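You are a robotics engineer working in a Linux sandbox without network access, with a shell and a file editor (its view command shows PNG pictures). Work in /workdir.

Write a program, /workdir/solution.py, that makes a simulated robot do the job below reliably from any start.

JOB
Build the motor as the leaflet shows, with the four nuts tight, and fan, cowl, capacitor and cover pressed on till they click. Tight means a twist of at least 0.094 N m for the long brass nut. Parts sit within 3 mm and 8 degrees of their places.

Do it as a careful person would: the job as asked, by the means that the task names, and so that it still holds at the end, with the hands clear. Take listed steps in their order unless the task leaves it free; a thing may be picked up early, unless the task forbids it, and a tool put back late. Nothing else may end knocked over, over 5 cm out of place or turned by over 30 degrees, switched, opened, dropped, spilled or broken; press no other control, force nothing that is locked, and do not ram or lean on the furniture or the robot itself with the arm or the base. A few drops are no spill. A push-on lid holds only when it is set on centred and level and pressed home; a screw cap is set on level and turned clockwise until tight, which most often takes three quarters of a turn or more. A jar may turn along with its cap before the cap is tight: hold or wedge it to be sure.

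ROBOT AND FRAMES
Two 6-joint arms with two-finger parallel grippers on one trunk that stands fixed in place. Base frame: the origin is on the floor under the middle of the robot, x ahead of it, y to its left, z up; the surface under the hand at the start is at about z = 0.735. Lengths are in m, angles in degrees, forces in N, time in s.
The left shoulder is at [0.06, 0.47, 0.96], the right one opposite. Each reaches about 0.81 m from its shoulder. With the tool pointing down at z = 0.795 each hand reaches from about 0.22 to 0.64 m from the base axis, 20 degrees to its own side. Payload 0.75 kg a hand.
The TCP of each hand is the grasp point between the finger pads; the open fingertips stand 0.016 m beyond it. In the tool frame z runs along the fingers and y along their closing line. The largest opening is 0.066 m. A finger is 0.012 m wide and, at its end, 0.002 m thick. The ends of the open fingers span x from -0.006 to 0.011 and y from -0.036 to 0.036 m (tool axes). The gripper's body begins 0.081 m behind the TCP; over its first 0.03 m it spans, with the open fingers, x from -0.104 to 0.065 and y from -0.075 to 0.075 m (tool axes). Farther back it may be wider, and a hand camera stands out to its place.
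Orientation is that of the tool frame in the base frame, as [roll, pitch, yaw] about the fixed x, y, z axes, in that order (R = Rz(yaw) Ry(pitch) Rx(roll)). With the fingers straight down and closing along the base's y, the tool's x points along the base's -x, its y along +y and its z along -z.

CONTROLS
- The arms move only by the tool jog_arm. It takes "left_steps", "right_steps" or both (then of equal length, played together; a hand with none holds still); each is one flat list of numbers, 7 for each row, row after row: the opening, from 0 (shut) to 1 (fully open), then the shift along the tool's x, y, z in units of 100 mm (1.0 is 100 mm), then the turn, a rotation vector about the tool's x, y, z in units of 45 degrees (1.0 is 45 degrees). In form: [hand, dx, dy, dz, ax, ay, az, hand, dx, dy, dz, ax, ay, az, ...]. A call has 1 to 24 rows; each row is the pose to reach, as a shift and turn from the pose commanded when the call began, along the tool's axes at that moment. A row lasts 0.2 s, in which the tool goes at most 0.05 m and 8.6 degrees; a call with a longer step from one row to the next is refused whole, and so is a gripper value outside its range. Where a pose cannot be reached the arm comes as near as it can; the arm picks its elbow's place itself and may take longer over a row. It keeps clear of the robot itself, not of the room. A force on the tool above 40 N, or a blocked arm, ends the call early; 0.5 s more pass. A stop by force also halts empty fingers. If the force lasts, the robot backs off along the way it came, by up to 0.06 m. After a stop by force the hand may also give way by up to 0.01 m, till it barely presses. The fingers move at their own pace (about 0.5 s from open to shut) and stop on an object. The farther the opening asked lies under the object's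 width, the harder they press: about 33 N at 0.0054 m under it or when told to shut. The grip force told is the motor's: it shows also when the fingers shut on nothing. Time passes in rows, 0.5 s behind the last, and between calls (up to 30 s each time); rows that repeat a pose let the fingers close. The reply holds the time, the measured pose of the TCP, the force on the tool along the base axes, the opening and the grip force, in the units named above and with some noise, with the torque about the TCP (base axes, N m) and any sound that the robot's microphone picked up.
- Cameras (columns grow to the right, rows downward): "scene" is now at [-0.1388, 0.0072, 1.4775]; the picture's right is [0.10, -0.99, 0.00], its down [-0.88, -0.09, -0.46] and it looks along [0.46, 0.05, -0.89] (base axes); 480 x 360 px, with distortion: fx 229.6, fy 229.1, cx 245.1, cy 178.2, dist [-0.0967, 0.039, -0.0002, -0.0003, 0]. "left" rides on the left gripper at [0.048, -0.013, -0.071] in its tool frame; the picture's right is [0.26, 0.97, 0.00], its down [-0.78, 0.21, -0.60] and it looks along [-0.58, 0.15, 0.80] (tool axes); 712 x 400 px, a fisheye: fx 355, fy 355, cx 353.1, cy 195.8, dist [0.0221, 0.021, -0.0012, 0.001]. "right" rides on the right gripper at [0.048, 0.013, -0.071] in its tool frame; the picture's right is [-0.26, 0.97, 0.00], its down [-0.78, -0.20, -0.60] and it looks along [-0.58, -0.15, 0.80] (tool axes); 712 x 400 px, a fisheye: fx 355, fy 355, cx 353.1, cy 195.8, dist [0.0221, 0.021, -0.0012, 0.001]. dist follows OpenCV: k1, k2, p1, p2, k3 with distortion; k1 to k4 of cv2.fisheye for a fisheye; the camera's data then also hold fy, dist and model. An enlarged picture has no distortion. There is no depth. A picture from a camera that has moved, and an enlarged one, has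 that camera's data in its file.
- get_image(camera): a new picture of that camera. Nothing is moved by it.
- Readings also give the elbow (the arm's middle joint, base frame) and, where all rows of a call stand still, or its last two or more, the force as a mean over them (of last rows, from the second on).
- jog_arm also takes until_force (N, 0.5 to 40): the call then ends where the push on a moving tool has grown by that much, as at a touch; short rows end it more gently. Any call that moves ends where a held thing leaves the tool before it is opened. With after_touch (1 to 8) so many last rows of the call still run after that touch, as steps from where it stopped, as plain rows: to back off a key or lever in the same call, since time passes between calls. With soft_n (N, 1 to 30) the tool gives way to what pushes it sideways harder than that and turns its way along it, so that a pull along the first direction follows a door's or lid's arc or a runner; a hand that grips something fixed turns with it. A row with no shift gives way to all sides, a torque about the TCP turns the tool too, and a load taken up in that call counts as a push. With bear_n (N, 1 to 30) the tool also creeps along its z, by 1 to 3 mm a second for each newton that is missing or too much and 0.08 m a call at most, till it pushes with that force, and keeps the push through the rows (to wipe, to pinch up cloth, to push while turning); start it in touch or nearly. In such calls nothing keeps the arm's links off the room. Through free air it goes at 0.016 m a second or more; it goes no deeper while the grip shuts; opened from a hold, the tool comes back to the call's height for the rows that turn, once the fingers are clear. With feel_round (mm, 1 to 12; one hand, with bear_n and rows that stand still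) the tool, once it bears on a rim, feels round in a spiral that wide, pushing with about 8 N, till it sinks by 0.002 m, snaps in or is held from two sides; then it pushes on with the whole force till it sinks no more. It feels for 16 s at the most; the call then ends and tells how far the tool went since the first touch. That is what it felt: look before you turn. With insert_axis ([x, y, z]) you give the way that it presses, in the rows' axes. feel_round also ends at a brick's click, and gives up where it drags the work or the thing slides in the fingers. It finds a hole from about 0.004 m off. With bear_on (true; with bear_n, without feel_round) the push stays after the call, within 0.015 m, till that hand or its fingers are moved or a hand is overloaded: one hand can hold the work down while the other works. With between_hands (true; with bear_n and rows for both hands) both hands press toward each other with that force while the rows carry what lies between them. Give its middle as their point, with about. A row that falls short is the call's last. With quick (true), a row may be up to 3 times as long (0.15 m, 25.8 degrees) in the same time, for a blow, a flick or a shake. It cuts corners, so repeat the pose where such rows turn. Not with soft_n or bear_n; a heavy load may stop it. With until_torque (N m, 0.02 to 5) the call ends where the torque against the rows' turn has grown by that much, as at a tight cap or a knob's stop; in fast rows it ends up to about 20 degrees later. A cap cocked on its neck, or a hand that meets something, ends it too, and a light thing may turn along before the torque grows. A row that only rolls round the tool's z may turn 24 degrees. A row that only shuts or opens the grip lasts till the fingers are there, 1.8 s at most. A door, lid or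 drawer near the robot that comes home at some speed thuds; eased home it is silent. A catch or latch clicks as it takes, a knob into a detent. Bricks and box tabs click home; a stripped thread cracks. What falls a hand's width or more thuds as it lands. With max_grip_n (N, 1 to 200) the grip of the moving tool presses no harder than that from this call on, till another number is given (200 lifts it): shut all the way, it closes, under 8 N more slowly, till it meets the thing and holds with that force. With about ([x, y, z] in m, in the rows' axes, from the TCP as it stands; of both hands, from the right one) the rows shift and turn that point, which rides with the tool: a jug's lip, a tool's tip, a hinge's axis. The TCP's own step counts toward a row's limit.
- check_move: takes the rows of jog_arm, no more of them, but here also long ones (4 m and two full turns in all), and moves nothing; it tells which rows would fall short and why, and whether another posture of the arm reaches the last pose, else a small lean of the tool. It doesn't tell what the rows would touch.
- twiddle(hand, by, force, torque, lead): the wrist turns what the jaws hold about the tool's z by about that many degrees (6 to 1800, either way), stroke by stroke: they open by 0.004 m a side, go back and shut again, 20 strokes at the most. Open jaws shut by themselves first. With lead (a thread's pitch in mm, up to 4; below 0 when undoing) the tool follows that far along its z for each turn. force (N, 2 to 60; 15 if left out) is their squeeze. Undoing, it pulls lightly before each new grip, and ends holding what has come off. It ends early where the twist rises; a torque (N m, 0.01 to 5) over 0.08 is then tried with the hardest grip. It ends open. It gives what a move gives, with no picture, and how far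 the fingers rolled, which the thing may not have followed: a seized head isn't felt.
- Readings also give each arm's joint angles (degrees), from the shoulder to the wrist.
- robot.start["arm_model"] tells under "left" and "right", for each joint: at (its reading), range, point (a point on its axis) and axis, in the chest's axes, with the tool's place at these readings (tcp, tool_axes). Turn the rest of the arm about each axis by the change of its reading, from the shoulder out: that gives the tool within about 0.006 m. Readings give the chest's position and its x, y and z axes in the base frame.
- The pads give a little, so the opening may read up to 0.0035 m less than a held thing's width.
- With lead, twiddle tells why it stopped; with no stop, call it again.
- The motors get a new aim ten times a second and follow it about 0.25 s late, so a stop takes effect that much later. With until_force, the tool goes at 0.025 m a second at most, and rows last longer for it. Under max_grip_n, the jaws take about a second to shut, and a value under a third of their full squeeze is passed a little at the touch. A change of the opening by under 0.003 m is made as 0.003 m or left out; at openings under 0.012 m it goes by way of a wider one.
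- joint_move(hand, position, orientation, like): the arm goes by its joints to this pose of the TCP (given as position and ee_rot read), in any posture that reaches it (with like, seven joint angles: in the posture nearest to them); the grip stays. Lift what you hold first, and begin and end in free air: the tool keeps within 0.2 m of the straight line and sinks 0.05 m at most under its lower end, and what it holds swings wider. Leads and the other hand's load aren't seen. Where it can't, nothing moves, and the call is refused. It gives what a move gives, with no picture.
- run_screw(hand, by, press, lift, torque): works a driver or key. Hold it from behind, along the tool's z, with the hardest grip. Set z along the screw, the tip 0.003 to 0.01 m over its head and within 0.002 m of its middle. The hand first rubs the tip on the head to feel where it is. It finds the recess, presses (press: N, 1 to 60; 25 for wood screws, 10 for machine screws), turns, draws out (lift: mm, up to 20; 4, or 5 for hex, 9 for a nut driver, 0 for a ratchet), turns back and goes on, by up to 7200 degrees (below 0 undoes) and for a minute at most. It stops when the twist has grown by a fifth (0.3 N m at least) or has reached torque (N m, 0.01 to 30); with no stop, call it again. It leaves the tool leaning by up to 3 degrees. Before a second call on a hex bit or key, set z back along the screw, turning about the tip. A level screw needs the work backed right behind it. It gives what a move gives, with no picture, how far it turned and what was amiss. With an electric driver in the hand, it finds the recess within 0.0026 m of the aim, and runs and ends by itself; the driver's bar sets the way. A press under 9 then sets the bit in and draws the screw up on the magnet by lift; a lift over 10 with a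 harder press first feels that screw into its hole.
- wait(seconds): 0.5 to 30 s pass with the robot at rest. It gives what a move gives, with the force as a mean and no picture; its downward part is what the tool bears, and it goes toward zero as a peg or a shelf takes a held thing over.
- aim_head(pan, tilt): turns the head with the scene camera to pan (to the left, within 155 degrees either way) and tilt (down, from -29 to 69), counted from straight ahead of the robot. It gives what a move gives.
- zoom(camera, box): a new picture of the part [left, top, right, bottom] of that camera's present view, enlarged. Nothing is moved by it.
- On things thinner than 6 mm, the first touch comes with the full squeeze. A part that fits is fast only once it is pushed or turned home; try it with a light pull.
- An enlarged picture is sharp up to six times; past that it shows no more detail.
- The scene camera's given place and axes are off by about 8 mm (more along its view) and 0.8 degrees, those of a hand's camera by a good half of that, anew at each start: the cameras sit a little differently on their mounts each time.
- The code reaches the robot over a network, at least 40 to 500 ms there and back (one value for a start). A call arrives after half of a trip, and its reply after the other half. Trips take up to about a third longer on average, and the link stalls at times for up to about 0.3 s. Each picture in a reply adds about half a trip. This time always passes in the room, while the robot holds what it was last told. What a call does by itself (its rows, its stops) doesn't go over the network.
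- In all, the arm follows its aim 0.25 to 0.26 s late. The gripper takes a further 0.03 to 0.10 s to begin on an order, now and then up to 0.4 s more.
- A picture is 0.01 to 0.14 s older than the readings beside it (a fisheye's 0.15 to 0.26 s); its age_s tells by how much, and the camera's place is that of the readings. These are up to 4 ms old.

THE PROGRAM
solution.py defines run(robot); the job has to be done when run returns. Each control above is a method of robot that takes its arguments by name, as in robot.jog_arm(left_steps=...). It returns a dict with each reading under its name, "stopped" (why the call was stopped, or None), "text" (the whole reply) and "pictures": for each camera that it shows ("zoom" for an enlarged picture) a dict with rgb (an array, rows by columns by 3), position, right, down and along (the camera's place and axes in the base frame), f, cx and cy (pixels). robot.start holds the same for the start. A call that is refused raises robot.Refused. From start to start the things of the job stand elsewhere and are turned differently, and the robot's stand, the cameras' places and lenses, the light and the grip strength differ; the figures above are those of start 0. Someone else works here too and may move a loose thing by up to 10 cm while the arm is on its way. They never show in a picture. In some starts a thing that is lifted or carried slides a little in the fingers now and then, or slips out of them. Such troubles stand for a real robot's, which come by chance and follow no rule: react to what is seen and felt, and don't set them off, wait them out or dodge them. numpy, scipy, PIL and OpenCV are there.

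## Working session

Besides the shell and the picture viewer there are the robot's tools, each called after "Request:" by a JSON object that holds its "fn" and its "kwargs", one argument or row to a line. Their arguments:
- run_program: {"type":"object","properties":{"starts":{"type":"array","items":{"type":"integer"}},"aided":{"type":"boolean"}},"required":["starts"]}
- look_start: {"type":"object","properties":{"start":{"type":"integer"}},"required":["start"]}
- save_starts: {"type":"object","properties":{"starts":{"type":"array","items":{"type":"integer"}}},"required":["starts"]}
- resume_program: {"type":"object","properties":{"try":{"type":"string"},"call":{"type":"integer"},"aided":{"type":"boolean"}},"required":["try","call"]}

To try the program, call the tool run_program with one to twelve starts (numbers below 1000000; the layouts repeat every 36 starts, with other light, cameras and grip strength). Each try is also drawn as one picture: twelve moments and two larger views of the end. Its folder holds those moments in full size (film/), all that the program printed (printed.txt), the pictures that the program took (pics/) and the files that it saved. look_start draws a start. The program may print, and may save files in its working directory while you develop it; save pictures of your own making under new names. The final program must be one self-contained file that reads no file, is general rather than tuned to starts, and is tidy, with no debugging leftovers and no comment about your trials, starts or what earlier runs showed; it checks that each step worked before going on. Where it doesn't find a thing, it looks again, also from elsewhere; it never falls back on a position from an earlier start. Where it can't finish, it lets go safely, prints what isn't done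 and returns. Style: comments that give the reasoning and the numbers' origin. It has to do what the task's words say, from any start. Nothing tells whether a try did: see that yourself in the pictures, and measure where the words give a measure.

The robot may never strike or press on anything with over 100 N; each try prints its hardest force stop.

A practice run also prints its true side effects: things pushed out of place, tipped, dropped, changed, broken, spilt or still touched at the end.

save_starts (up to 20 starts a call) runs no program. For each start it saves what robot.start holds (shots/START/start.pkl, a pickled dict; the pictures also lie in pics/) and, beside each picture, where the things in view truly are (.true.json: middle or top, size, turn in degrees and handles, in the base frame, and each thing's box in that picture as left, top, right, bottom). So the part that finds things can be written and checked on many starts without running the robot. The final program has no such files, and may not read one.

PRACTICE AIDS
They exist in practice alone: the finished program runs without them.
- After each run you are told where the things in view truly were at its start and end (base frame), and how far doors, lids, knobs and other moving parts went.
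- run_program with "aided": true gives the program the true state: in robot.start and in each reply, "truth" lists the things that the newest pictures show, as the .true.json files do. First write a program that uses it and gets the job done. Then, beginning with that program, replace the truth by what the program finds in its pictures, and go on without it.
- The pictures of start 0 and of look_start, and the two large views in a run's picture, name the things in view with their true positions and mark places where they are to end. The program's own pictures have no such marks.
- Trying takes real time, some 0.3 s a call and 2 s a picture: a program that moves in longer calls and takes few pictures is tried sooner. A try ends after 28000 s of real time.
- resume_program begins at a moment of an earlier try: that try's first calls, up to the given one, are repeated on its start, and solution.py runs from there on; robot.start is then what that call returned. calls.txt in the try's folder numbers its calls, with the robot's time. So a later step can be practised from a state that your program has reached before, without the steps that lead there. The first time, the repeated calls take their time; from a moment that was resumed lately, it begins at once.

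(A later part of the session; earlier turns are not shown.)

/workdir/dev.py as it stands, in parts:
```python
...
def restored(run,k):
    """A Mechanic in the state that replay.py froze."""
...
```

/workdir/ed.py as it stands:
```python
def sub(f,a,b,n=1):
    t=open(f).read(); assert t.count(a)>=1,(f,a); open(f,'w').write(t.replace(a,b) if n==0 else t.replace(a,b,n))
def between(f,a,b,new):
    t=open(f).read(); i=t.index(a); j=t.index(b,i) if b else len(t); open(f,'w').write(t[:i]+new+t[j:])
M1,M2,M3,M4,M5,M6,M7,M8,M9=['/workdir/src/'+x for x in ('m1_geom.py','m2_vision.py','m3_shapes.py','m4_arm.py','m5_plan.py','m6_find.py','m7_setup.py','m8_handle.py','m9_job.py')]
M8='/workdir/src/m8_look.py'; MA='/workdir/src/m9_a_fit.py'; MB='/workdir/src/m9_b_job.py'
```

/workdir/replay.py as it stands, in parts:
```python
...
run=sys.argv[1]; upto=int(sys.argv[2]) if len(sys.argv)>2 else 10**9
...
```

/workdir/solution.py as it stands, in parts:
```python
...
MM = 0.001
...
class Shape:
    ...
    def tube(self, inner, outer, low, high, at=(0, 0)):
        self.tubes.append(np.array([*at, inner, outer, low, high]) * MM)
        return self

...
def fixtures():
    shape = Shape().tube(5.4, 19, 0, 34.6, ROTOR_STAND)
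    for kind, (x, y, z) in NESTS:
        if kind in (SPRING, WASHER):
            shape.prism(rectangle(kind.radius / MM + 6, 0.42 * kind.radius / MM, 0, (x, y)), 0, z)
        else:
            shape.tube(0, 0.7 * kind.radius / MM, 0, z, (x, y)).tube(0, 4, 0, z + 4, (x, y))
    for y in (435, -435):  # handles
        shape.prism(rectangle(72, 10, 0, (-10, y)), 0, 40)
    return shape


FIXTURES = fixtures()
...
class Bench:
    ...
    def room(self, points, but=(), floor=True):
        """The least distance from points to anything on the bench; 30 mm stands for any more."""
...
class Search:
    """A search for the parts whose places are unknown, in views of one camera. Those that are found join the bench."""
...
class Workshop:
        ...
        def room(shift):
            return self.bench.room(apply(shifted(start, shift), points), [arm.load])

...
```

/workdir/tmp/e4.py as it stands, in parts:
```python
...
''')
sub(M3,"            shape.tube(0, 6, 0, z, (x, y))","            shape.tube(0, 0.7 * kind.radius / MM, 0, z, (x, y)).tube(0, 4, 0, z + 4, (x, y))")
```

```bash
cd /workdir; cp solution.py runs/019_solution.py
python3 - <<'E'
from ed import *
sub(M3,"            shape.tube(0, 0.7 * kind.radius / MM, 0, z, (x, y)).tube(0, 4, 0, z + 4, (x, y))","            shape.tube(0, 6, 0, z, (x, y))")
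E
cat surv.py; awk '/===== nuts/,/===== slinger/' runs/019_start37/out.txt | grep -v align | cut -c1-175 | head -150
```

```text
from dev import *
STARTS=[0,2,3,4,5,6,8,9,10,11,12,13]
def data(s):
    log,notes=load2(f'017_start{s}'); D={'scene':[],'hand':[]}
    for n in notes:
        if n[1]=='M': D['M']=n[2]['M']
        if n[1] in('whole','base','scene'):
            v=View(list(log[n[0]][2]['pictures'].values())[0])
            if n[1]=='scene': D['scene'].append(v)
            else: D[n[1]]=v
        if n[1]=='hand': D['hand'].append(noted_view(log,n))
    D['truth']=log[0][2]['truth']; D['log']=log
    return D
===== nuts t=742 call 456
  plan t=742 nut right lean 50 head 38 cost 4.6
   locate [np.float64(0.93)] [-0.63  1.23 -0.29] [-0.14  0.07  0.67] at [ 145.28 -289.17   -0.42] tilt 0.6
  plan t=753 nut right lean 50 head 38 cost 4.5
   grip [-0.66 -1.09 -0.59] [ 0.04  0.08 -0.15] width 11.9 force 33.4
   measure 0.86 [ 0.33  1.31 -0.41] [-0.    1.02  0.55] at [ 147.32 -287.52   27.7 ] tilt 0.4
  carry nut right lean 50 head 37 cost 0.4
   track 0.54 [1.05 0.49 0.01] [ 0.03 -0.05 -0.04] base [0. 0.]
   measure 0.70 [-0.17 -0.67 -0.11] [-2.04 -0.38  1.18] at [ 24.63  29.24 162.18] tilt 2.0
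   measure 0.89 [ 0.09  0.58 -0.12] [ 1.09 -0.15 -1.35] at [ 27.7   28.75 133.25] tilt 1.0
    sink [ 28.53  28.98 131.12] short 3.9 [-1.4, -0.9, 3.8]
    sink [ 28.96  30.02 131.31] short 8.0 [-1.8, -2.1, 5.6]
   measure 0.83 [ 0.18 -1.23  0.76] [-0.63  1.36  0.05] at [ 27.27  27.25 157.77] tilt 1.7
   measure 0.78 [-0.51  0.53 -0.46] [-1.6  -0.02 -0.89] at [ 27.75  28.25 133.32] tilt 1.6
    sink [ 27.52  28.38 128.75] short 1.4 [0.7, 0.4, 1.3]
    sink [ 27.51  27.89 127.64] short 0.9 [-2.1, -2.9, 4.4]
   measure 0.81 [-0.74 -0.14 -0.49] [-1.26  0.54 34.73] at [ 27.26  27.86 127.16] tilt 1.4
  touch t=811 nut left lean 20 head -15 cost 0.7
   track 0.57 [ 0.96 -2.05 -0.12] [-0.04  0.07 -0.18] base [1.05 0.49]
   measure 0.95 [-0.89  0.51  0.19] [-0.07 -0.08 97.95] at [ 27.11  28.51 127.35] tilt 0.1
    stroke z 127.4 [12.3 12.3] [-0.82 -1.48  0.19] [-8.2, 5.2, 1.6] [0.1, -0.16, 0.07]
    stroke z 127.2 [12.3 12.3] [-0.63 -1.2   0.25] [-8.7, 6.2, 1.7] [-0.02, -0.1, 0.07]
    stroke z 127.0 [12.3 12.3] [-0.73 -1.32  0.35] [-7.7, 6.2, 1.4] [0.06, -0.08, 0.02]
    stroke z 126.9 [12.3 12.3] [-0.57 -1.55  0.29] [-7.6, 3.7, 1.0] [0.05, -0.14, 0.03]
    stroke z 126.7 [12.3 12.3] [-0.76 -1.09  0.17] [-5.4, 3.4, -0.5] [0.09, -0.18, 0.05]
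    stroke z 126.5 [12.3 12.3] [-0.68 -1.18  0.25] [-6.1, 4.1, 0.7] [0.09, -0.06, 0.03]
    stroke z 126.4 [12.3 12.3] [-0.78 -1.22  0.5 ] [-5.2, 3.9, -0.1] [0.04, -0.17, 0.03]
    stroke z 126.2 [12.3 12.3] [-0.74 -1.19  0.37] [-6.9, 4.8, 0.2] [-0.06, -0.13, 0.02]
    stroke z 126.0 [12.3 12.3] [-0.88 -0.77  0.03] [-8.0, 3.3, -0.1] [0.01, -0.13, 0.04]
    stroke z 125.9 [12.3 12.3] [-0.53 -0.91  0.81] [-7.8, 4.7, 0.5] [0.01, -0.11, 0.06]
    stroke z 125.7 [12.3 12.3] [-0.54 -0.19  0.87] [-7.9, 6.2, 0.9] [0.06, -0.1, 0.06]
    stroke z 125.5 [12.3 12.3] [-0.8  -0.58  0.65] [-5.0, 3.5, 0.5] [0.07, 0.0, 0.07]
   measure 0.78 [-0.47  0.26  0.08] [ -0.21   1.39 162.15] at [ 27.53  28.25 125.43] tilt 1.0
    stroke z 125.4 [12.3 12.3] [-0.77 -0.39  0.96] [-6.9, 5.5, 0.8] [0.06, -0.12, 0.07]
    stroke z 125.2 [12.3 12.3] [-0.38 -0.77  1.22] [-5.5, 3.6, -0.5] [-0.01, -0.13, 0.03]
    stroke z 125.1 [12.3 12.3] [-0.56 -0.53  0.8 ] [-6.5, 4.5, 0.6] [0.05, -0.11, 0.06]
    stroke z 124.9 [12.3 12.3] [-0.79 -0.04  0.74] [-6.6, 4.6, -0.9] [0.06, -0.15, 0.04]
    stroke z 124.7 [12.3 12.3] [-0.47 -0.39  1.02] [-5.3, 3.2, -0.3] [0.08, -0.16, 0.08]
    stroke z 124.6 [12.3 12.3] [-0.51 -0.13  1.11] [-4.9, 4.2, 0.9] [0.09, -0.17, 0.01]
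    stroke z 124.4 [12.3 12.3] [-0.66  0.17  0.45] [-6.4, 3.8, -0.6] [0.09, -0.16, 0.07]
    stroke z 124.2 [12.3 12.3] [-0.65  0.16  0.72] [-6.4, 4.5, 0.3] [0.09, -0.12, 0.02]
    stroke z 124.1 [12.3 12.3] [-0.82  0.45  0.3 ] [-4.8, 3.6, -0.6] [0.04, -0.16, 0.09]
    stroke z 123.9 [12.3 12.3] [-0.56  0.41  1.16] [-7.1, 4.7, 0.3] [-0.04, -0.11, 0.04]
    stroke z 123.7 [12.3 12.3] [-0.83  0.62  1.03] [-7.5, 4.1, 0.2] [0.04, -0.11, 0.07]
    stroke z 123.6 [12.3 12.3] [-0.64  0.72  1.3 ] [-6.2, 4.8, 0.0] [0.04, -0.15, 0.06]
   measure 0.76 [-0.48  0.27  0.06] [  -0.74   -0.64 -138.3 ] at [ 27.52  28.26 123.45] tilt 0.8
    stroke z 123.4 [12.3 12.3] [-0.82  1.18  0.53] [-6.2, 4.4, 0.3] [0.05, -0.14, 0.05]
    stroke z 123.3 [12.3 12.3] [-0.52  0.97  0.9 ] [-5.7, 3.8, 0.3] [0.05, -0.16, 0.03]
    stroke z 123.1 [12.3 12.3] [-0.73  1.23  0.87] [-5.9, 4.1, 0.1] [0.03, -0.1, 0.04]
    stroke z 122.9 [12.3 12.3] [-0.85  1.37  1.53] [-5.4, 4.3, 0.0] [0.09, -0.14, 0.05]
    stroke z 122.8 [12.3 12.3] [-0.79  1.26  1.21] [-5.7, 3.7, 0.8] [0.06, -0.13, 0.02]
    stroke z 122.6 [12.3 12.3] [-0.53  1.2   1.97] [-5.5, 3.9, 0.2] [0.04, -0.14, 0.07]
    stroke z 122.4 [12.3 12.3] [-0.41  1.26  0.63] [-5.6, 3.7, -0.7] [0.04, -0.14, 0.06]
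   measure 0.85 [-0.66  0.28 -0.09] [  -1.34   -0.13 -138.04] at [ 27.33  28.28 122.17] tilt 1.0
  plan t=1062 nut right lean 30 head 52 cost 1.9
   locate [np.float64(0.9)] [ 0.93  0.49 -0.34] [0.13 0.25 3.77] at [ -97.86 -264.8    -0.4 ] tilt 0.4
  plan t=1076 nut right lean 30 head 52 cost 1.9
   grip [-0.68  0.44 -0.71] [ 0.    0.05 -0.15] width 12.3 force 32.9
   measure 0.94 [ 1.21 -1.68 -0.96] [ 1.26 -0.63  0.83] at [ -96.94 -264.94   29.71] tilt 1.4
  carry nut right lean 30 head 52 cost 0.0
   track 0.50 [-0.85  0.51  0.15] [ 0.04 -0.03 -0.2 ] base [ 2.01 -1.56]
   measure 0.84 [-0.9  -1.56  1.01] [-0.81 -0.5  -1.  ] at [-27.63 -29.31 161.69] tilt 1.1
   measure 0.81 [-0.01  0.09  0.09] [0.6  0.01 0.12] at [-28.58 -27.88 134.79] tilt 0.7
    sink [-28.28 -27.15 131.12] short 2.3 [0.1, 0.2, 3.7]
    sink [-28.41 -27.46 127.3 ] short 0.2 [-2.1, -1.5, 6.9]
   measure 0.72 [-0.16  0.4  -0.21] [  1.27  -0.63 109.76] at [-28.17 -27.6  127.08] tilt 1.2
  touch t=1113 nut left lean 20 head -23 cost 0.7
   track 0.58 [ 0.61 -0.06  0.22] [0.01 0.08 0.02] base [ 1.16 -1.06]
   measure 0.78 [-0.02  0.07  0.03] [ -0.54  -0.01 112.55] at [-28.02 -27.93 127.12] tilt 0.5
    stroke z 127.1 [13.3 12.3] [-0.16  1.44 -2.15] [-3.7, 3.1, -2.2] [0.01, -0.08, 0.08]
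    stroke z 126.9 [12.3 12.3] [0.05 1.78 1.44] [-5.4, 5.2, 2.3] [0.05, -0.05, 0.04]
    stroke z 126.8 [12.3 12.3] [0.1  1.64 1.9 ] [-4.5, 5.1, 0.3] [0.04, -0.12, 0.02]
    stroke z 126.6 [12.3 12.3] [0.25 2.06 1.57] [-5.6, 5.8, 1.0] [0.06, -0.1, 0.03]
    stroke z 126.4 [12.3 12.3] [0.11 1.81 1.32] [-3.8, 5.2, -0.8] [0.08, -0.05, 0.06]
    stroke z 126.3 [12.3 12.3] [0.01 1.21 1.39] [-4.1, 4.0, 0.6] [-0.03, -0.07, 0.06]
    stroke z 126.1 [12.3 12.3] [-0.12  2.29  1.53] [-5.6, 6.3, -0.5] [0.05, -0.11, 0.05]
    stroke z 125.9 [12.3 12.3] [0.04 1.49 2.03] [-5.8, 4.4, 0.3] [0.09, -0.08, 0.07]
    stroke z 125.8 [12.3 12.3] [-0.08  1.79  1.28] [-4.9, 3.8, -0.8] [-0.02, -0.06, 0.07]
    stroke z 125.6 [12.3 12.3] [-0.16  1.19  1.64] [-5.2, 3.8, -0.5] [-0.08, -0.09, 0.07]
    stroke z 125.4 [12.3 12.3] [-0.28  1.81  1.62] [-5.2, 4.4, 0.5] [0.07, -0.11, 0.06]
    stroke z 125.3 [12.3 12.3] [0.1  0.49 2.78] [-4.4, 3.9, -0.2] [-0.02, -0.12, 0.04]
   measure 0.86 [-0.6  -0.04 -0.21] [ -0.07   1.09 156.7 ] at [-28.6  -28.05 124.91] tilt 0.8
    stroke z 125.0 [12.3 12.3] [-0.04  0.91  2.56] [-4.9, 4.1, 1.0] [-0.06, -0.06, 0.02]
    stroke z 124.8 [12.3 12.3] [-0.18  0.86  2.73] [-5.5, 4.8, 0.9] [0.03, -0.15, 0.05]
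    stroke z 124.7 [12.3 12.3] [-0.26  1.07  1.67] [-4.7, 3.1, -1.0] [-0.06, -0.1, 0.04]
    stroke z 124.5 [12.3 12.3] [-0.37  1.99  1.86] [-5.1, 3.8, 0.8] [0.07, 0.0, 0.05]
    stroke z 124.3 [12.3 12.3] [-0.25  1.19  1.63] [-4.1, 4.6, -0.7] [0.01, -0.12, 0.03]
    stroke z 124.2 [12.3 12.3] [-0.22  0.27  2.08] [-3.8, 2.9, 0.3] [-0.01, -0.14, 0.07]
    stroke z 124.0 [12.3 12.3] [-0.43  0.24  1.78] [-2.7, 1.4, -0.1] [0.01, -0.09, 0.05]
    stroke z 123.8 [12.3 12.3] [-0.49  0.06  2.83] [-3.7, 2.8, -1.0] [-0.03, -0.13, 0.05]
    stroke z 123.7 [12.3 12.3] [-0.56 -0.1   2.01] [-4.4, 2.7, 0.1] [0.03, -0.07, 0.04]
    stroke z 123.5 [12.3 12.3] [-0.76  0.97  2.34] [-4.1, 4.2, -0.9] [0.0, -0.12, 0.04]
    stroke z 123.3 [12.3 12.3] [-0.59 -0.35  2.02] [-2.6, 1.8, 0.9] [-0.08, -0.17, 0.05]
    stroke z 123.2 [12.3 12.3] [-0.84  1.55  1.66] [-3.7, 5.1, -2.0] [0.09, -0.12, 0.06]
   measure 0.71 [-0.47 -0.19  0.05] [ -0.34   0.23 154.56] at [-28.46 -28.19 123.07] tilt 0.3
    stroke z 123.0 [12.3 12.3] [-0.98  0.32  2.14] [-3.2, 3.7, 0.1] [0.03, -0.1, 0.05]
    stroke z 122.9 [12.3 12.3] [-1.14  0.22  1.87] [-4.9, 2.7, -0.2] [-0.05, -0.17, 0.05]
    stroke z 122.7 [12.3 12.3] [-1.24  0.62  2.04] [-4.0, 1.9, -0.1] [0.0, -0.15, 0.03]
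   measure 0.91 [ 0.02 -0.52 -0.3 ] [  -0.31   -0.85 -141.42] at [-27.97 -28.52 122.24] tilt 0.7
    stroke z 122.4 [12.3 12.3 12.3 12.3 12.3] [-1.31  1.35  2.14] [-6.2, 6.4, 0.2] [0.02, -0.16, 0.03]
    stroke z 122.2 [12.3 12.3 12.3 12.3 12.3] [-1.24  0.83  2.12] [-5.5, 3.6, 0.6] [0.01, -0.15, 0.05]
    stroke z 122.1 [12.3 12.3 12.3 12.3 12.3] [-1.46  0.35  2.72] [-4.6, 3.8, -0.3] [0.03, -0.13, 0.01]
    stroke z 121.9 [12.3 12.3 12.3 12.3 12.3] [-1.43  0.78  2.26] [-4.8, 4.0, -0.7] [0.12, -0.05, 0.04]
    stroke z 121.7 [12.3 12.3 12.3 12.3 12.3] [-1.31  0.37  2.24] [-4.3, 4.0, -0.4] [0.03, -0.15, 0.03]
    stroke z 121.7 [12.3 12.3 12.3 12.3 12.3] [-1.31  0.55  2.41] [-5.7, 2.8, 0.3] [0.08, -0.1, 0.05]
    stroke z 121.7 [11.9 11.9 11.9 11.9 11.9] [-1.   -1.05  3.21] [-4.8, 2.0, -0.4] [-0.01, -0.12, 0.04]
    stroke z 121.7 [12.3 12.3 12.3 12.3 12.3] [-1.64  0.18  2.9 ] [-5.4, 3.8, 0.0] [0.04, -0.14, 0.04]
   measure 0.62 [-0.14 -0.72 -0.64] [ -0.95  -0.02 -80.38] at [-28.13 -28.72 121.01] tilt 0.9
    stroke z 121.0 [12.3 12.3 12.3 12.3 12.3] [-1.66  0.32  2.73] [-5.1, 3.9, -1.1] [0.04, -0.14, 0.03]
    stroke z 121.7 [12.3 12.3 12.3 12.3 12.6] [-1.44  0.26  2.49] [-5.8, 3.5, 0.4] [0.03, -0.09, 0.32]
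    stroke z 121.7 [12.3 13.6] [0.61 0.29 2.18] [4.4, -5.4, 1.1] [0.08, 0.0, 0.22]
   measure 0.89 [-0.95  0.86 -0.99] [  0.56  -0.59 -77.72] at [-28.96 -27.14 120.66] tilt 0.8
nut done in 38 strokes t=1424
  touch t=1424 nut left lean 20 head -15 cost 0.7
   track 0.51 [-0.76  1.08 -0.09] [-0.02  0.07 -1.11] base [ 1.16 -1.06]
   measure 0.89 [-1.05  0.05  0.83] [ -0.44  -0.   -71.56] at [ 26.95  28.03 123.04] tilt 0.4
    stroke z 123.0 [12.3 12.3] [-0.73  1.21 -0.64] [-5.1, 3.2, -1.8] [0.06, -0.12, 0.05]
    stroke z 122.9 [12.3 12.3] [-0.4   0.13  1.74] [-6.7, 3.9, -0.2] [-0.01, -0.15, 0.07]
    stroke z 122.7 [12.3 12.3] [-0.35 -0.05  2.22] [-6.0, 4.0, -0.5] [0.0, -0.14, 0.09]
   measure 0.81 [-0.61  0.32 -0.82] [ -1.14   0.13 -18.16] at [ 27.38  28.31 121.72] tilt 1.1
    stroke z 122.1 [12.3 12.3 12.3 12.3 12.3] [-0.28  0.62  2.02] [-5.4, 2.2, -0.1] [-0.01, -0.13, 0.11]
    stroke z 122.0 [12.3 12.3 12.3 12.3 12.3] [-0.23  0.26  2.08] [-6.0, 3.9, -0.2] [-0.06, -0.11, 0.19]
    stroke z 121.8 [12.3 12.3 12.3 13.6] [-0.34  0.52  2.34] [-5.2, 2.9, 0.4] [0.05, -0.11, 0.23]
   measure 0.85 [-0.86  0.16 -0.22] [-0.2   0.77 19.76] at [ 27.13  28.14 121.43] tilt 0.8
nut done in 6 strokes t=1492
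  plan t=1492 nut right lean 40 head 51 cost 2.9
   locate [np.float64(0.88)] [ 1.05  1.09 -0.36] [0.05 0.1  2.66] at [-153.68 -371.31   -0.42] tilt 0.2
  plan t=1507 nut right lean 40 head 51 cost 2.9
   grip [-0.04 -0.02 -0.29] [-0.06  0.09 -0.39] width 11.9 force 33.3
   measure 0.92 [-0.02 -2.19 -1.  ] [ 0.67 -0.14  1.79] at [-142.82 -377.16   30.32] tilt 0.8
  carry nut right lean 40 head 50 cost 0.0
   track 0.46 [-0.22  0.23  0.14] [ 0.02 -0.03  0.74] base [ 0.38 -0.  ]
   measure 0.75 [-0.8  -1.4   0.46] [-0.25 -0.3  -0.73] at [-28.88  26.69 158.03] tilt 0.3
   measure 0.79 [ 0.61  0.71 -0.14] [-0.11 -0.44 -0.32] at [-27.46  28.5  134.73] tilt 0.6
    sink [-28.09  28.79 128.98] short 0.3 [0.7, 0.2, 1.9]
    sink [-27.59  28.91 127.07] short 0.1 [-0.3, -0.9, 3.7]
   measure 0.85 [-0.3  0.3 -0.2] [  -0.35   -0.22 -130.4 ] at [-28.3   28.3  126.86] tilt 0.3
  touch t=1547 nut left lean 10 head -8 cost 0.2
   track 0.58 [0.24 0.11 0.29] [-0.01  0.14 -0.55] base [0.17 0.23]
   measure 0.74 [-0.34  0.2   0.08] [  0.58  -0.6  -68.14] at [-28.34  28.19 126.94] tilt 0.8
    stroke z 126.9 [12.3 12.3] [-0.69  1.02 -1.26] [-4.1, 2.5, -1.5] [-0.1, -0.16, 0.03]
    stroke z 126.8 [12.3 12.3] [-0.15 -0.    1.51] [-4.1, 2.8, -0.5] [0.06, -0.08, 0.02]
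    stroke z 126.6 [12.3 12.3] [-0.11  0.23  1.89] [-5.0, 4.9, 0.9] [0.01, -0.04, 0.03]
    stroke z 126.4 [12.3 12.3] [-0.42 -0.03  1.76] [-5.0, 3.8, 2.0] [0.06, -0.04, 0.07]
    stroke z 126.3 [12.3 12.3] [-0.13 -0.9   1.92] [-2.0, 1.1, 0.1] [0.05, -0.1, 0.0]
    stroke z 126.1 [12.3 12.3] [-0.53  0.52  1.89] [-5.2, 4.1, 0.7] [-0.02, -0.14, 0.05]
    stroke z 125.9 [12.3 12.3] [-0.4   0.69  2.06] [-4.6, 4.3, -0.1] [-0.08, -0.07, 0.03]
    stroke z 125.8 [12.3 12.3] [-0.17 -0.64  2.03] [-2.2, 1.4, 0.0] [0.0, -0.17, 0.0]
    stroke z 125.6 [12.3 12.3] [-0.35 -0.11  1.8 ] [-3.9, 1.9, 0.0] [0.01, 0.01, 0.05]
    stroke z 125.4 [12.3 12.3] [-0.6   0.71  1.76] [-3.5, 2.9, -0.3] [-0.07, -0.06, 0.02]
```

```bash
cd /workdir && ls && wc -l src/*.py && ls runs | tail -15
```

```text
an1.py
an10.py
an11.py
an2.py
an3.py
an4.py
an5.py
an6.py
an7.py
an8.py
an9.py
ba0.py
ba1.py
base1.py
boxfit.py
build.py
ci.py
dev.py
devlog.py
ed.py
ef.py
exp1.py
exp10.py
exp11.py
exp2.py
exp3.py
exp4.py
exp5.py
exp6.py
exp7.py
exp8.py
exp9.py
fing.py
jl.py
kerr.py
kfit.py
kfit2.py
kin.py
lib0.py
mock.py
mont.py
parts1.py
pics
plant.py
plant2.py
plant3.py
pr.sh
prof.py
replay.py
runs
sagfit.py
setup0.py
shots
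showv.py
solution.py
src
src_v1
src_v2
src_v3
src_v4
src_v5
st2.py
start0
stiff.py
surv.py
tmp
tr.py
trk.py
wstat.py
   128 src/m1_geom.py
   291 src/m2_vision.py
   180 src/m3_shapes.py
   305 src/m4_arm.py
   588 src/m5_plan.py
   207 src/m6_find.py
    92 src/m7_setup.py
   229 src/m8_look.py
   351 src/m9_a_fit.py
   143 src/m9_b_job.py
  2514 total
018_start7
018_start8
019_solution.py
019_start11
019_start17
019_start18
019_start36
019_start37
019_start38
019_start39
019_start40
019_start41
019_start42
019_start43
019_start9
```

```bash
cd /workdir && cat src/m4_arm.py
```

```text
# ---------------------------------------------------------------- the arms
# All poses from here on are in the bench frame: origin on the motor's axis at the tray's top, axes
# along the motor base's edges.

class Trouble(Exception):
    """A step did not go as planned."""


class Link:
    """The robot, with its latest readings."""

    def __init__(self, robot):
        self.robot, self.readings = robot, robot.start
        self.clicked = False  # a push fit has been heard to go home, and not to come apart since

    def call(self, control, **arguments):
        try:
            reply = getattr(self.robot, control)(**arguments)
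        except self.robot.Refused as refusal:
            raise Trouble(f"{control} was refused: {refusal}") from refusal
        if "left_position" in reply:
            self.readings = reply
        heard = reply.get("heard", "")
        self.clicked = "pop" not in heard and (self.clicked or "snap" in heard or "click" in heard)
        odd = {k: v for k, v in reply.items() if k not in self.robot.start and k != "truth" and not any(w in k for w in ("allow a turn", "it has an f", "mean force", "taken", "stops so far"))}  # DEV
        if odd: print("   !", control, odd)  # DEV
        return reply

    def picture(self, camera, box=None):
        if box is None:
            return self.call("get_image", camera=camera)["pictures"][camera]
        return self.call("zoom", camera=camera, box=[int(round(x)) for x in box])["pictures"]["zoom"]


class Geometry:
    """Where a hand truly is for given joint readings.

    The readings are off by a constant for each joint; besides, the arm's foot and the fingers sit a
    little beside their nominal places. These 18 numbers are fitted to views of the motor base.
    """

    SPREAD = np.r_[[3 * DEG] * 6, [15 * MM] * 3, 0.6 * DEG, 0.6 * DEG, 2 * DEG, [1 * MM] * 3, [0.4 * DEG] * 3]

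    def __init__(self, side, stand):
        self.side, self.stand, self.fixes = side, stand, []
        self._set(np.zeros(18))

    def _set(self, numbers):
        self.numbers, shoulder = numbers, pose(SHOULDER[self.side])
        self.foot = self.stand @ nudged(shoulder, numbers[6:12]) @ inverse(shoulder)
        self.tip = nudged(np.eye(4), numbers[12:])

    def tool(self, q):
        return self.foot @ forward(self.side, q + self.numbers[:6]) @ self.tip

    def joints(self, T):
        q = joints_for(self.side, inverse(self.foot) @ T @ inverse(self.tip))
        return None if q is None else q - self.numbers[:6]

    def add_fix(self, q, T):
        """Refit with one more observation: the tool was at T when the joints read q."""
        self.fixes.append((q, T))
        weight = np.ones(len(self.fixes))

        def misses(numbers):
            self._set(numbers)
            # A fix is good to about 0.2 mm and 0.06 degrees.
            return np.array([difference(self.tool(a), b) for a, b in self.fixes]) / np.repeat([0.2 * MM, 0.06 * DEG], 3)

        numbers = self.numbers
        for round_ in range(4):
            now = misses(numbers)
            if round_ > 1 and len(self.fixes) > 3:
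                weight = 1 / (1 + (now ** 2).mean(1) / 4)
            J = np.stack([(misses(numbers + d) - now) / 1e-6 for d in 1e-6 * np.eye(18)], -1) * weight[:, None, None]
            J, now = J.reshape(-1, 18), (now * weight[:, None]).ravel()
            numbers = numbers - np.linalg.solve(J.T @ J + np.diag(self.SPREAD ** -2), J.T @ now + numbers / self.SPREAD ** 2)
        self._set(numbers)


class Arm:
    """One arm, moved in terms of its joints, because that is where its friction acts."""

    # A joint stays put until its command is this far ahead (half the dead band, measured by reversing it).
    PLAY = np.array([0.30, 0.72, 0.42, 0.08, 0.09, 0.22]) * DEG
    STIFFNESS = np.array([43, 140, 170, 60, 70, 10])  # N m per radian
    FIRMNESS = np.array([43, 270, 230, 90, 100, 13])
    RANGE = np.array([[-174, -103, 14, -174, 0, -174], [174, 69.9, 177, 174, 125, 174]]) * DEG
    JAWS = 0.066

    def __init__(self, link, side):
        self.link, self.side, self.geometry = link, side, None
        self.aim, self.way, self.opening = self.q, np.zeros(6), 1.0
        self.in_step = False  # whether `aim` is exactly what the robot was last told
        self.offset = np.zeros(3)  # what the last fine approach had to add to its command
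        self.lens = View(link.robot.start["pictures"][side])
        self.given_eye = inverse(self.read) @ self.lens.given
        self.eye = self.given_eye  # the camera's true pose in the tool frame
        self.load, self.plan = None, None  # the part in the fingers, and what is to be done with it
        self.held, self.gripped = None, 0.0  # its pose in the tool frame, and the jaws' width on it

    def reading(self, name):
        return self.link.readings[f"{self.side}_{name}"]

    @property
    def read(self):
        return pose(self.reading("position"), Rotation.from_euler("xyz", self.reading("ee_rot"), degrees=True).as_matrix())

    @property
    def q(self):
        return joints_for(self.side, self.read, np.inf)

    @property
    def tool(self):
        return self.geometry.tool(self.q)

    @property
    def width(self):
        return self.reading("gripper_width")

    @property
    def borne(self):
        """The upward force on the tool."""
        return self.reading("contact_force")[2]

    def sag(self, q, weight=None):
        """The middle of each joint's dead band: how far gravity pulls it from its command (fitted to readings)."""
        weight = (self.load.kind.weight if self.load else 0) if weight is None else weight
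        upper, fore = np.sin(q[1] + CRANK), np.sin(q[1] + q[2])
        J, R = jacobian(self.side, q), forward(self.side, q)[:3, :3]
        hand, housing = (-np.cross(J[3:].T, R[:, k])[:, 2] for k in (2, 0))
        own = (np.array([0, 0.97 * upper + 0.52 * fore, 0.62 * fore, 0, 0, 0])
               + hand * [0, 0.07, 0.13, 0.31, 0.35, 0] + housing * [0, 0, 0, -0.12, 0, 0.53])
        return own * DEG - weight * J[2] / self.STIFFNESS

    def jump(self, q):
        """Go to joint angles by the robot's own move, after which the command is known exactly."""
        T = forward(self.side, q)
        self.link.call("joint_move", hand=self.side, position=T[:3, 3].tolist(), like=list(self.reading("joint angles")),
                       orientation=Rotation.from_matrix(T[:3, :3]).as_euler("xyz", degrees=True).tolist())
        self.aim, self.in_step = q, True

    def drive(self, aims, openings=None, **options):
        """Command the joints through `aims`, a row or more each."""
        path, jaws = [self.aim], [self.opening]
        for aim, opening in zip(np.clip(aims, *self.RANGE), openings or [self.opening] * len(aims)):
            step = difference(forward(self.side, aim), forward(self.side, path[-1]))
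            parts = 1 + int(max(np.linalg.norm(step[:3]) / 0.046, np.linalg.norm(step[3:]) / (8.4 * DEG)))
            path += list(np.linspace(path[-1], aim, parts + 1)[1:])
            jaws += [opening] * parts
        while len(path) > 1:
            back = inverse(forward(self.side, path[0]))
            steps = [difference(back @ forward(self.side, aim), np.eye(4)) for aim in path[1:25]]
            rows = [float(x) for opening, step in zip(jaws[1:], steps) for x in (opening, *step[:3] / 0.1, *step[3:] / (45 * DEG))]
            reply = self.link.call("jog_arm", **{self.side + "_steps": rows}, **options)
            stop = reply["stopped"]
            if not stop and "out of reach" in reply["text"]:
                self.in_step = False
                stop = "out of reach" if np.abs(self.q - path[len(steps)]).max() > 4 * DEG else None
            if stop:
                # The command is now the pose at the stop, from which the arm has sagged till friction held it.
                sag = self.sag(self.q)
                self.aim, self.way, self.in_step = self.q - sag + np.clip(sag, -self.PLAY, self.PLAY), np.zeros(6), False
                if "left the tool" not in stop:
                    raise Trouble(f"the {self.side} arm was stopped: {stop}")
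                # This is also said of a part that only slid, or that settles after it was let go: the jaws will tell.
                row = min([int(number) for number in re.findall(r"row (\d+)", stop)] + [len(steps)])
                return self.drive(path[row:], jaws[row:], **options)
            path, jaws = path[len(steps):], jaws[len(steps):]
            self.aim, self.opening = path[0], jaws[0]
            if self.load and self.width < 0.6 * self.gripped - 0.4 * MM:
                self.lose_load()

    def lose_load(self):
        part, self.load = self.load, None
        part.pose = pose((self.tool @ self.held)[:3, 3] * [1, 1, 0])
        raise Trouble(f"the {part.kind.name} has slipped out of the fingers")

    def aims_for(self, path, before=None):
        """Commands that lead each joint by its play in the direction that it is to go."""
        aims, before = [], self.q if before is None else before
        for q in path:
            self.way = np.where(np.abs(q - before) > 0.008 * DEG, np.sign(q - before), self.way)
            aims.append(q - self.sag(q) + self.PLAY * self.way)
            before = q
        return aims

    def follow(self, path, hold=0):
        """Move along a list of joint angles."""
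        aims = self.aims_for(path)
        self.drive(aims + aims[-1:] * hold)

    def posture(self, T):
        """Joint angles for T; a pose just beyond the arm's reach is drawn in a little."""
        inward = unit(apply(self.geometry.foot, SHOULDER[self.side]) - apply(T, [0, 0, -WRIST_TO_TCP]))
        for nearer in np.arange(0, 13, 2) * MM:
            q = self.geometry.joints(shifted(T, nearer * inward))
            if q is not None and q[2] > 19 * DEG:
                return q
        raise Trouble(f"out of the {self.side} arm's reach")

    def swing(self, q, hold=0):
        """Go to joint angles `q`, slowly at both ends, so that the arm neither flings its load nor overshoots."""
        start = self.q
        poses = [forward(self.side, a) for a in np.linspace(start, q, 6)]
        steps = np.array([difference(a, b) for a, b in zip(poses[1:], poses)])
        rows = 2 + int(1.3 * max(np.linalg.norm(steps[:, :3], axis=1).sum() / 0.046,
                                 np.linalg.norm(steps[:, 3:], axis=1).sum() / (8.2 * DEG)))
        self.follow([start + (q - start) * share for share in eased(rows)], hold)

    def glide(self, T, step=15 * MM, hold=0):
        """Go to T along a straight line, in rows of about `step` metres."""
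        start = self.tool
        way = difference(T, start)
        rows = 1 + int(max(np.linalg.norm(way[:3]) / step, np.linalg.norm(way[3:]) / (5 * DEG)))
        self.follow([self.posture(blend(start, T, share)) for share in eased(rows)], hold)

    def run_along(self, T, way, stations):
        """Pass through T shifted by each of `stations` (mm) along `way`; the first is where the hand is meant to be now."""
        path = [self.posture(shifted(T, self.offset + station * MM * way)) for station in stations]
        # A joint that hardly moves gets little lead, or it would be pulled along.
        self.way = np.tanh((path[-1] - path[0]) / abs(stations[-1] - stations[0]) / (0.006 * DEG))
        self.drive([q - self.sag(q) + self.PLAY * self.way for q in path[1:]])

    def close_in(self, T, point, way=UP, within=0.6 * MM, depth_counts=0.0):
        """Bring `point` (tool frame) to where it is with the tool at T, coming from the direction `way`.

        Small corrections from rest drown in the joints' friction. So the hand comes on a slight slant that keeps
        every big joint going one way, learns its offset on the first half, and starts over if it ends too far off.
        """
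        target = apply(T, point)
        aside = np.cross(UP, unit((target - apply(self.geometry.foot, SHOULDER[self.side])) * [1, 1, 0]))
        across = unit(np.cross(aside, way))
        slants = [way + 0.11 * (aside * (1 if (apply(self.tool, point) - target) @ aside > 0 else -1) + k * across) for k in (0, 1, -1)]
        end, starts = self.posture(T), [self.posture(shifted(T, 12 * MM * slant)) for slant in slants]
        slant = slants[np.argmax([min(2 * abs(q - end)[1], abs(q - end)[2], 0.9 * DEG) for q in starts])]
        self.offset = np.zeros(3)
        for attempt in range(4):
            self.glide(shifted(T, self.offset + 26 * MM * slant), 10 * MM)
            self.run_along(T, slant, (26, 22.5, 19.5, 17, 15, 14))
            first = apply(self.tool, point) - target - 14 * MM * slant
            if attempt == 0:
                self.offset -= 0.6 * first
            self.run_along(T, slant, (14, 11, 8.5, 6, 4, 2.3, 1, 0))
            miss = apply(self.tool, point) - target
            self.link.robot.note("close_in", first=first, miss=miss, axes=np.array([aside, across, way]), slant=slant, q=self.q, side=self.side, attempt=attempt, offset=self.offset.copy())  # DEV
            if miss @ way > 7 * MM:
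                self.glide(shifted(T, 26 * MM * slant), 10 * MM)
                raise Trouble(f"something is in the {self.side} hand's way")
            if np.linalg.norm(miss - (1 - depth_counts) * (miss @ way) * way) < within * (1 + attempt / 3):
                return
            self.offset -= 0.5 * miss

    def bear(self, point, force):
        """Command the joints so far past their angles that `point` (tool frame) presses down with `force` newtons."""
        q = self.q
        J, lever = jacobian(self.side, q), forward(self.side, q)[:3, :3] @ point
        torque = -force * (J[2] + np.cross(J[3:].T, lever)[:, 2])
        self.way = np.clip(torque / self.FIRMNESS / self.PLAY, -1, 1)
        aim = q - self.sag(q, 0) + torque / self.FIRMNESS + self.PLAY * self.way
        self.drive(list(np.linspace(self.aim, aim, 4)[1:]) + [aim])

    def set_jaws(self, width, **options):
        self.drive([self.aim], [float(np.clip(width / self.JAWS, 0, 1))], **options)

    def look(self, at=None, size=0.05):
        """A picture from the hand camera: all of it, or an enlarged square of `size` metres about a point."""
        box = None
        if at is not None:
            lens, (height, width) = self.lens, self.lens.rgb.shape[:2]
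            lens.camera = self.tool @ self.eye
            half = float(np.clip(size * lens.pixels_per_metre(at) / 2, width / 12, height / 2 - 1))
            middle = np.clip(lens.project(at)[0], half, [width - half, height - half])
            box = [*(middle - half), *(middle + half)]
        view = View(self.link.picture(self.side, box))
        view.q = joints_for(self.side, view.given @ inverse(self.given_eye), np.inf)
        view.tool = self.geometry.tool(view.q)
        view.camera = view.tool @ self.eye
        view.blockers = [(hand_solids(self.width), view.tool)]
        return view

    def find_fingers(self):
        """Measure how the camera sits on the hand, from the fingers' outlines at two openings; returns whether they showed."""
        self.link.call("wait", seconds=0.5)
        items = []
        for width in (self.JAWS, 0.6 * self.JAWS):
            self.set_jaws(width)
            self.link.call("wait", seconds=0.5)
            view = View(self.link.picture(self.side, [180, 40, 530, 390]))
            view.camera = self.given_eye = inverse(self.read) @ view.given
            items.append((view, fingers(self.width)))
        self.set_jaws(self.JAWS)
        for view, _ in items:
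            view.camera = self.given_eye
        guesses = [pose(self.given_eye[:3, 2] * depth * MM) for depth in range(-12, 13, 2)]
        T, _ = seek(*items[0], guesses, 12 * MM, 0.5 * MM, level=False)
        T, agree = fit(items, T, np.repeat([10 * MM, 0.4 * DEG], 3), np.array([2, 1.5, 1, 0.6, 0.4, 0.4]) * MM, np.eye(4))
        self.eye = inverse(T) @ self.given_eye
        return agree > 0.7


def eased(rows):
    """Shares of a way for each of so many rows: a slow start and a slow end."""
    t = np.arange(1, rows + 1) / rows
    return t - 0.3 * np.sin(2 * np.pi * t) / (2 * np.pi) - 0.25 * np.sin(4 * np.pi * t) / (4 * np.pi)
```

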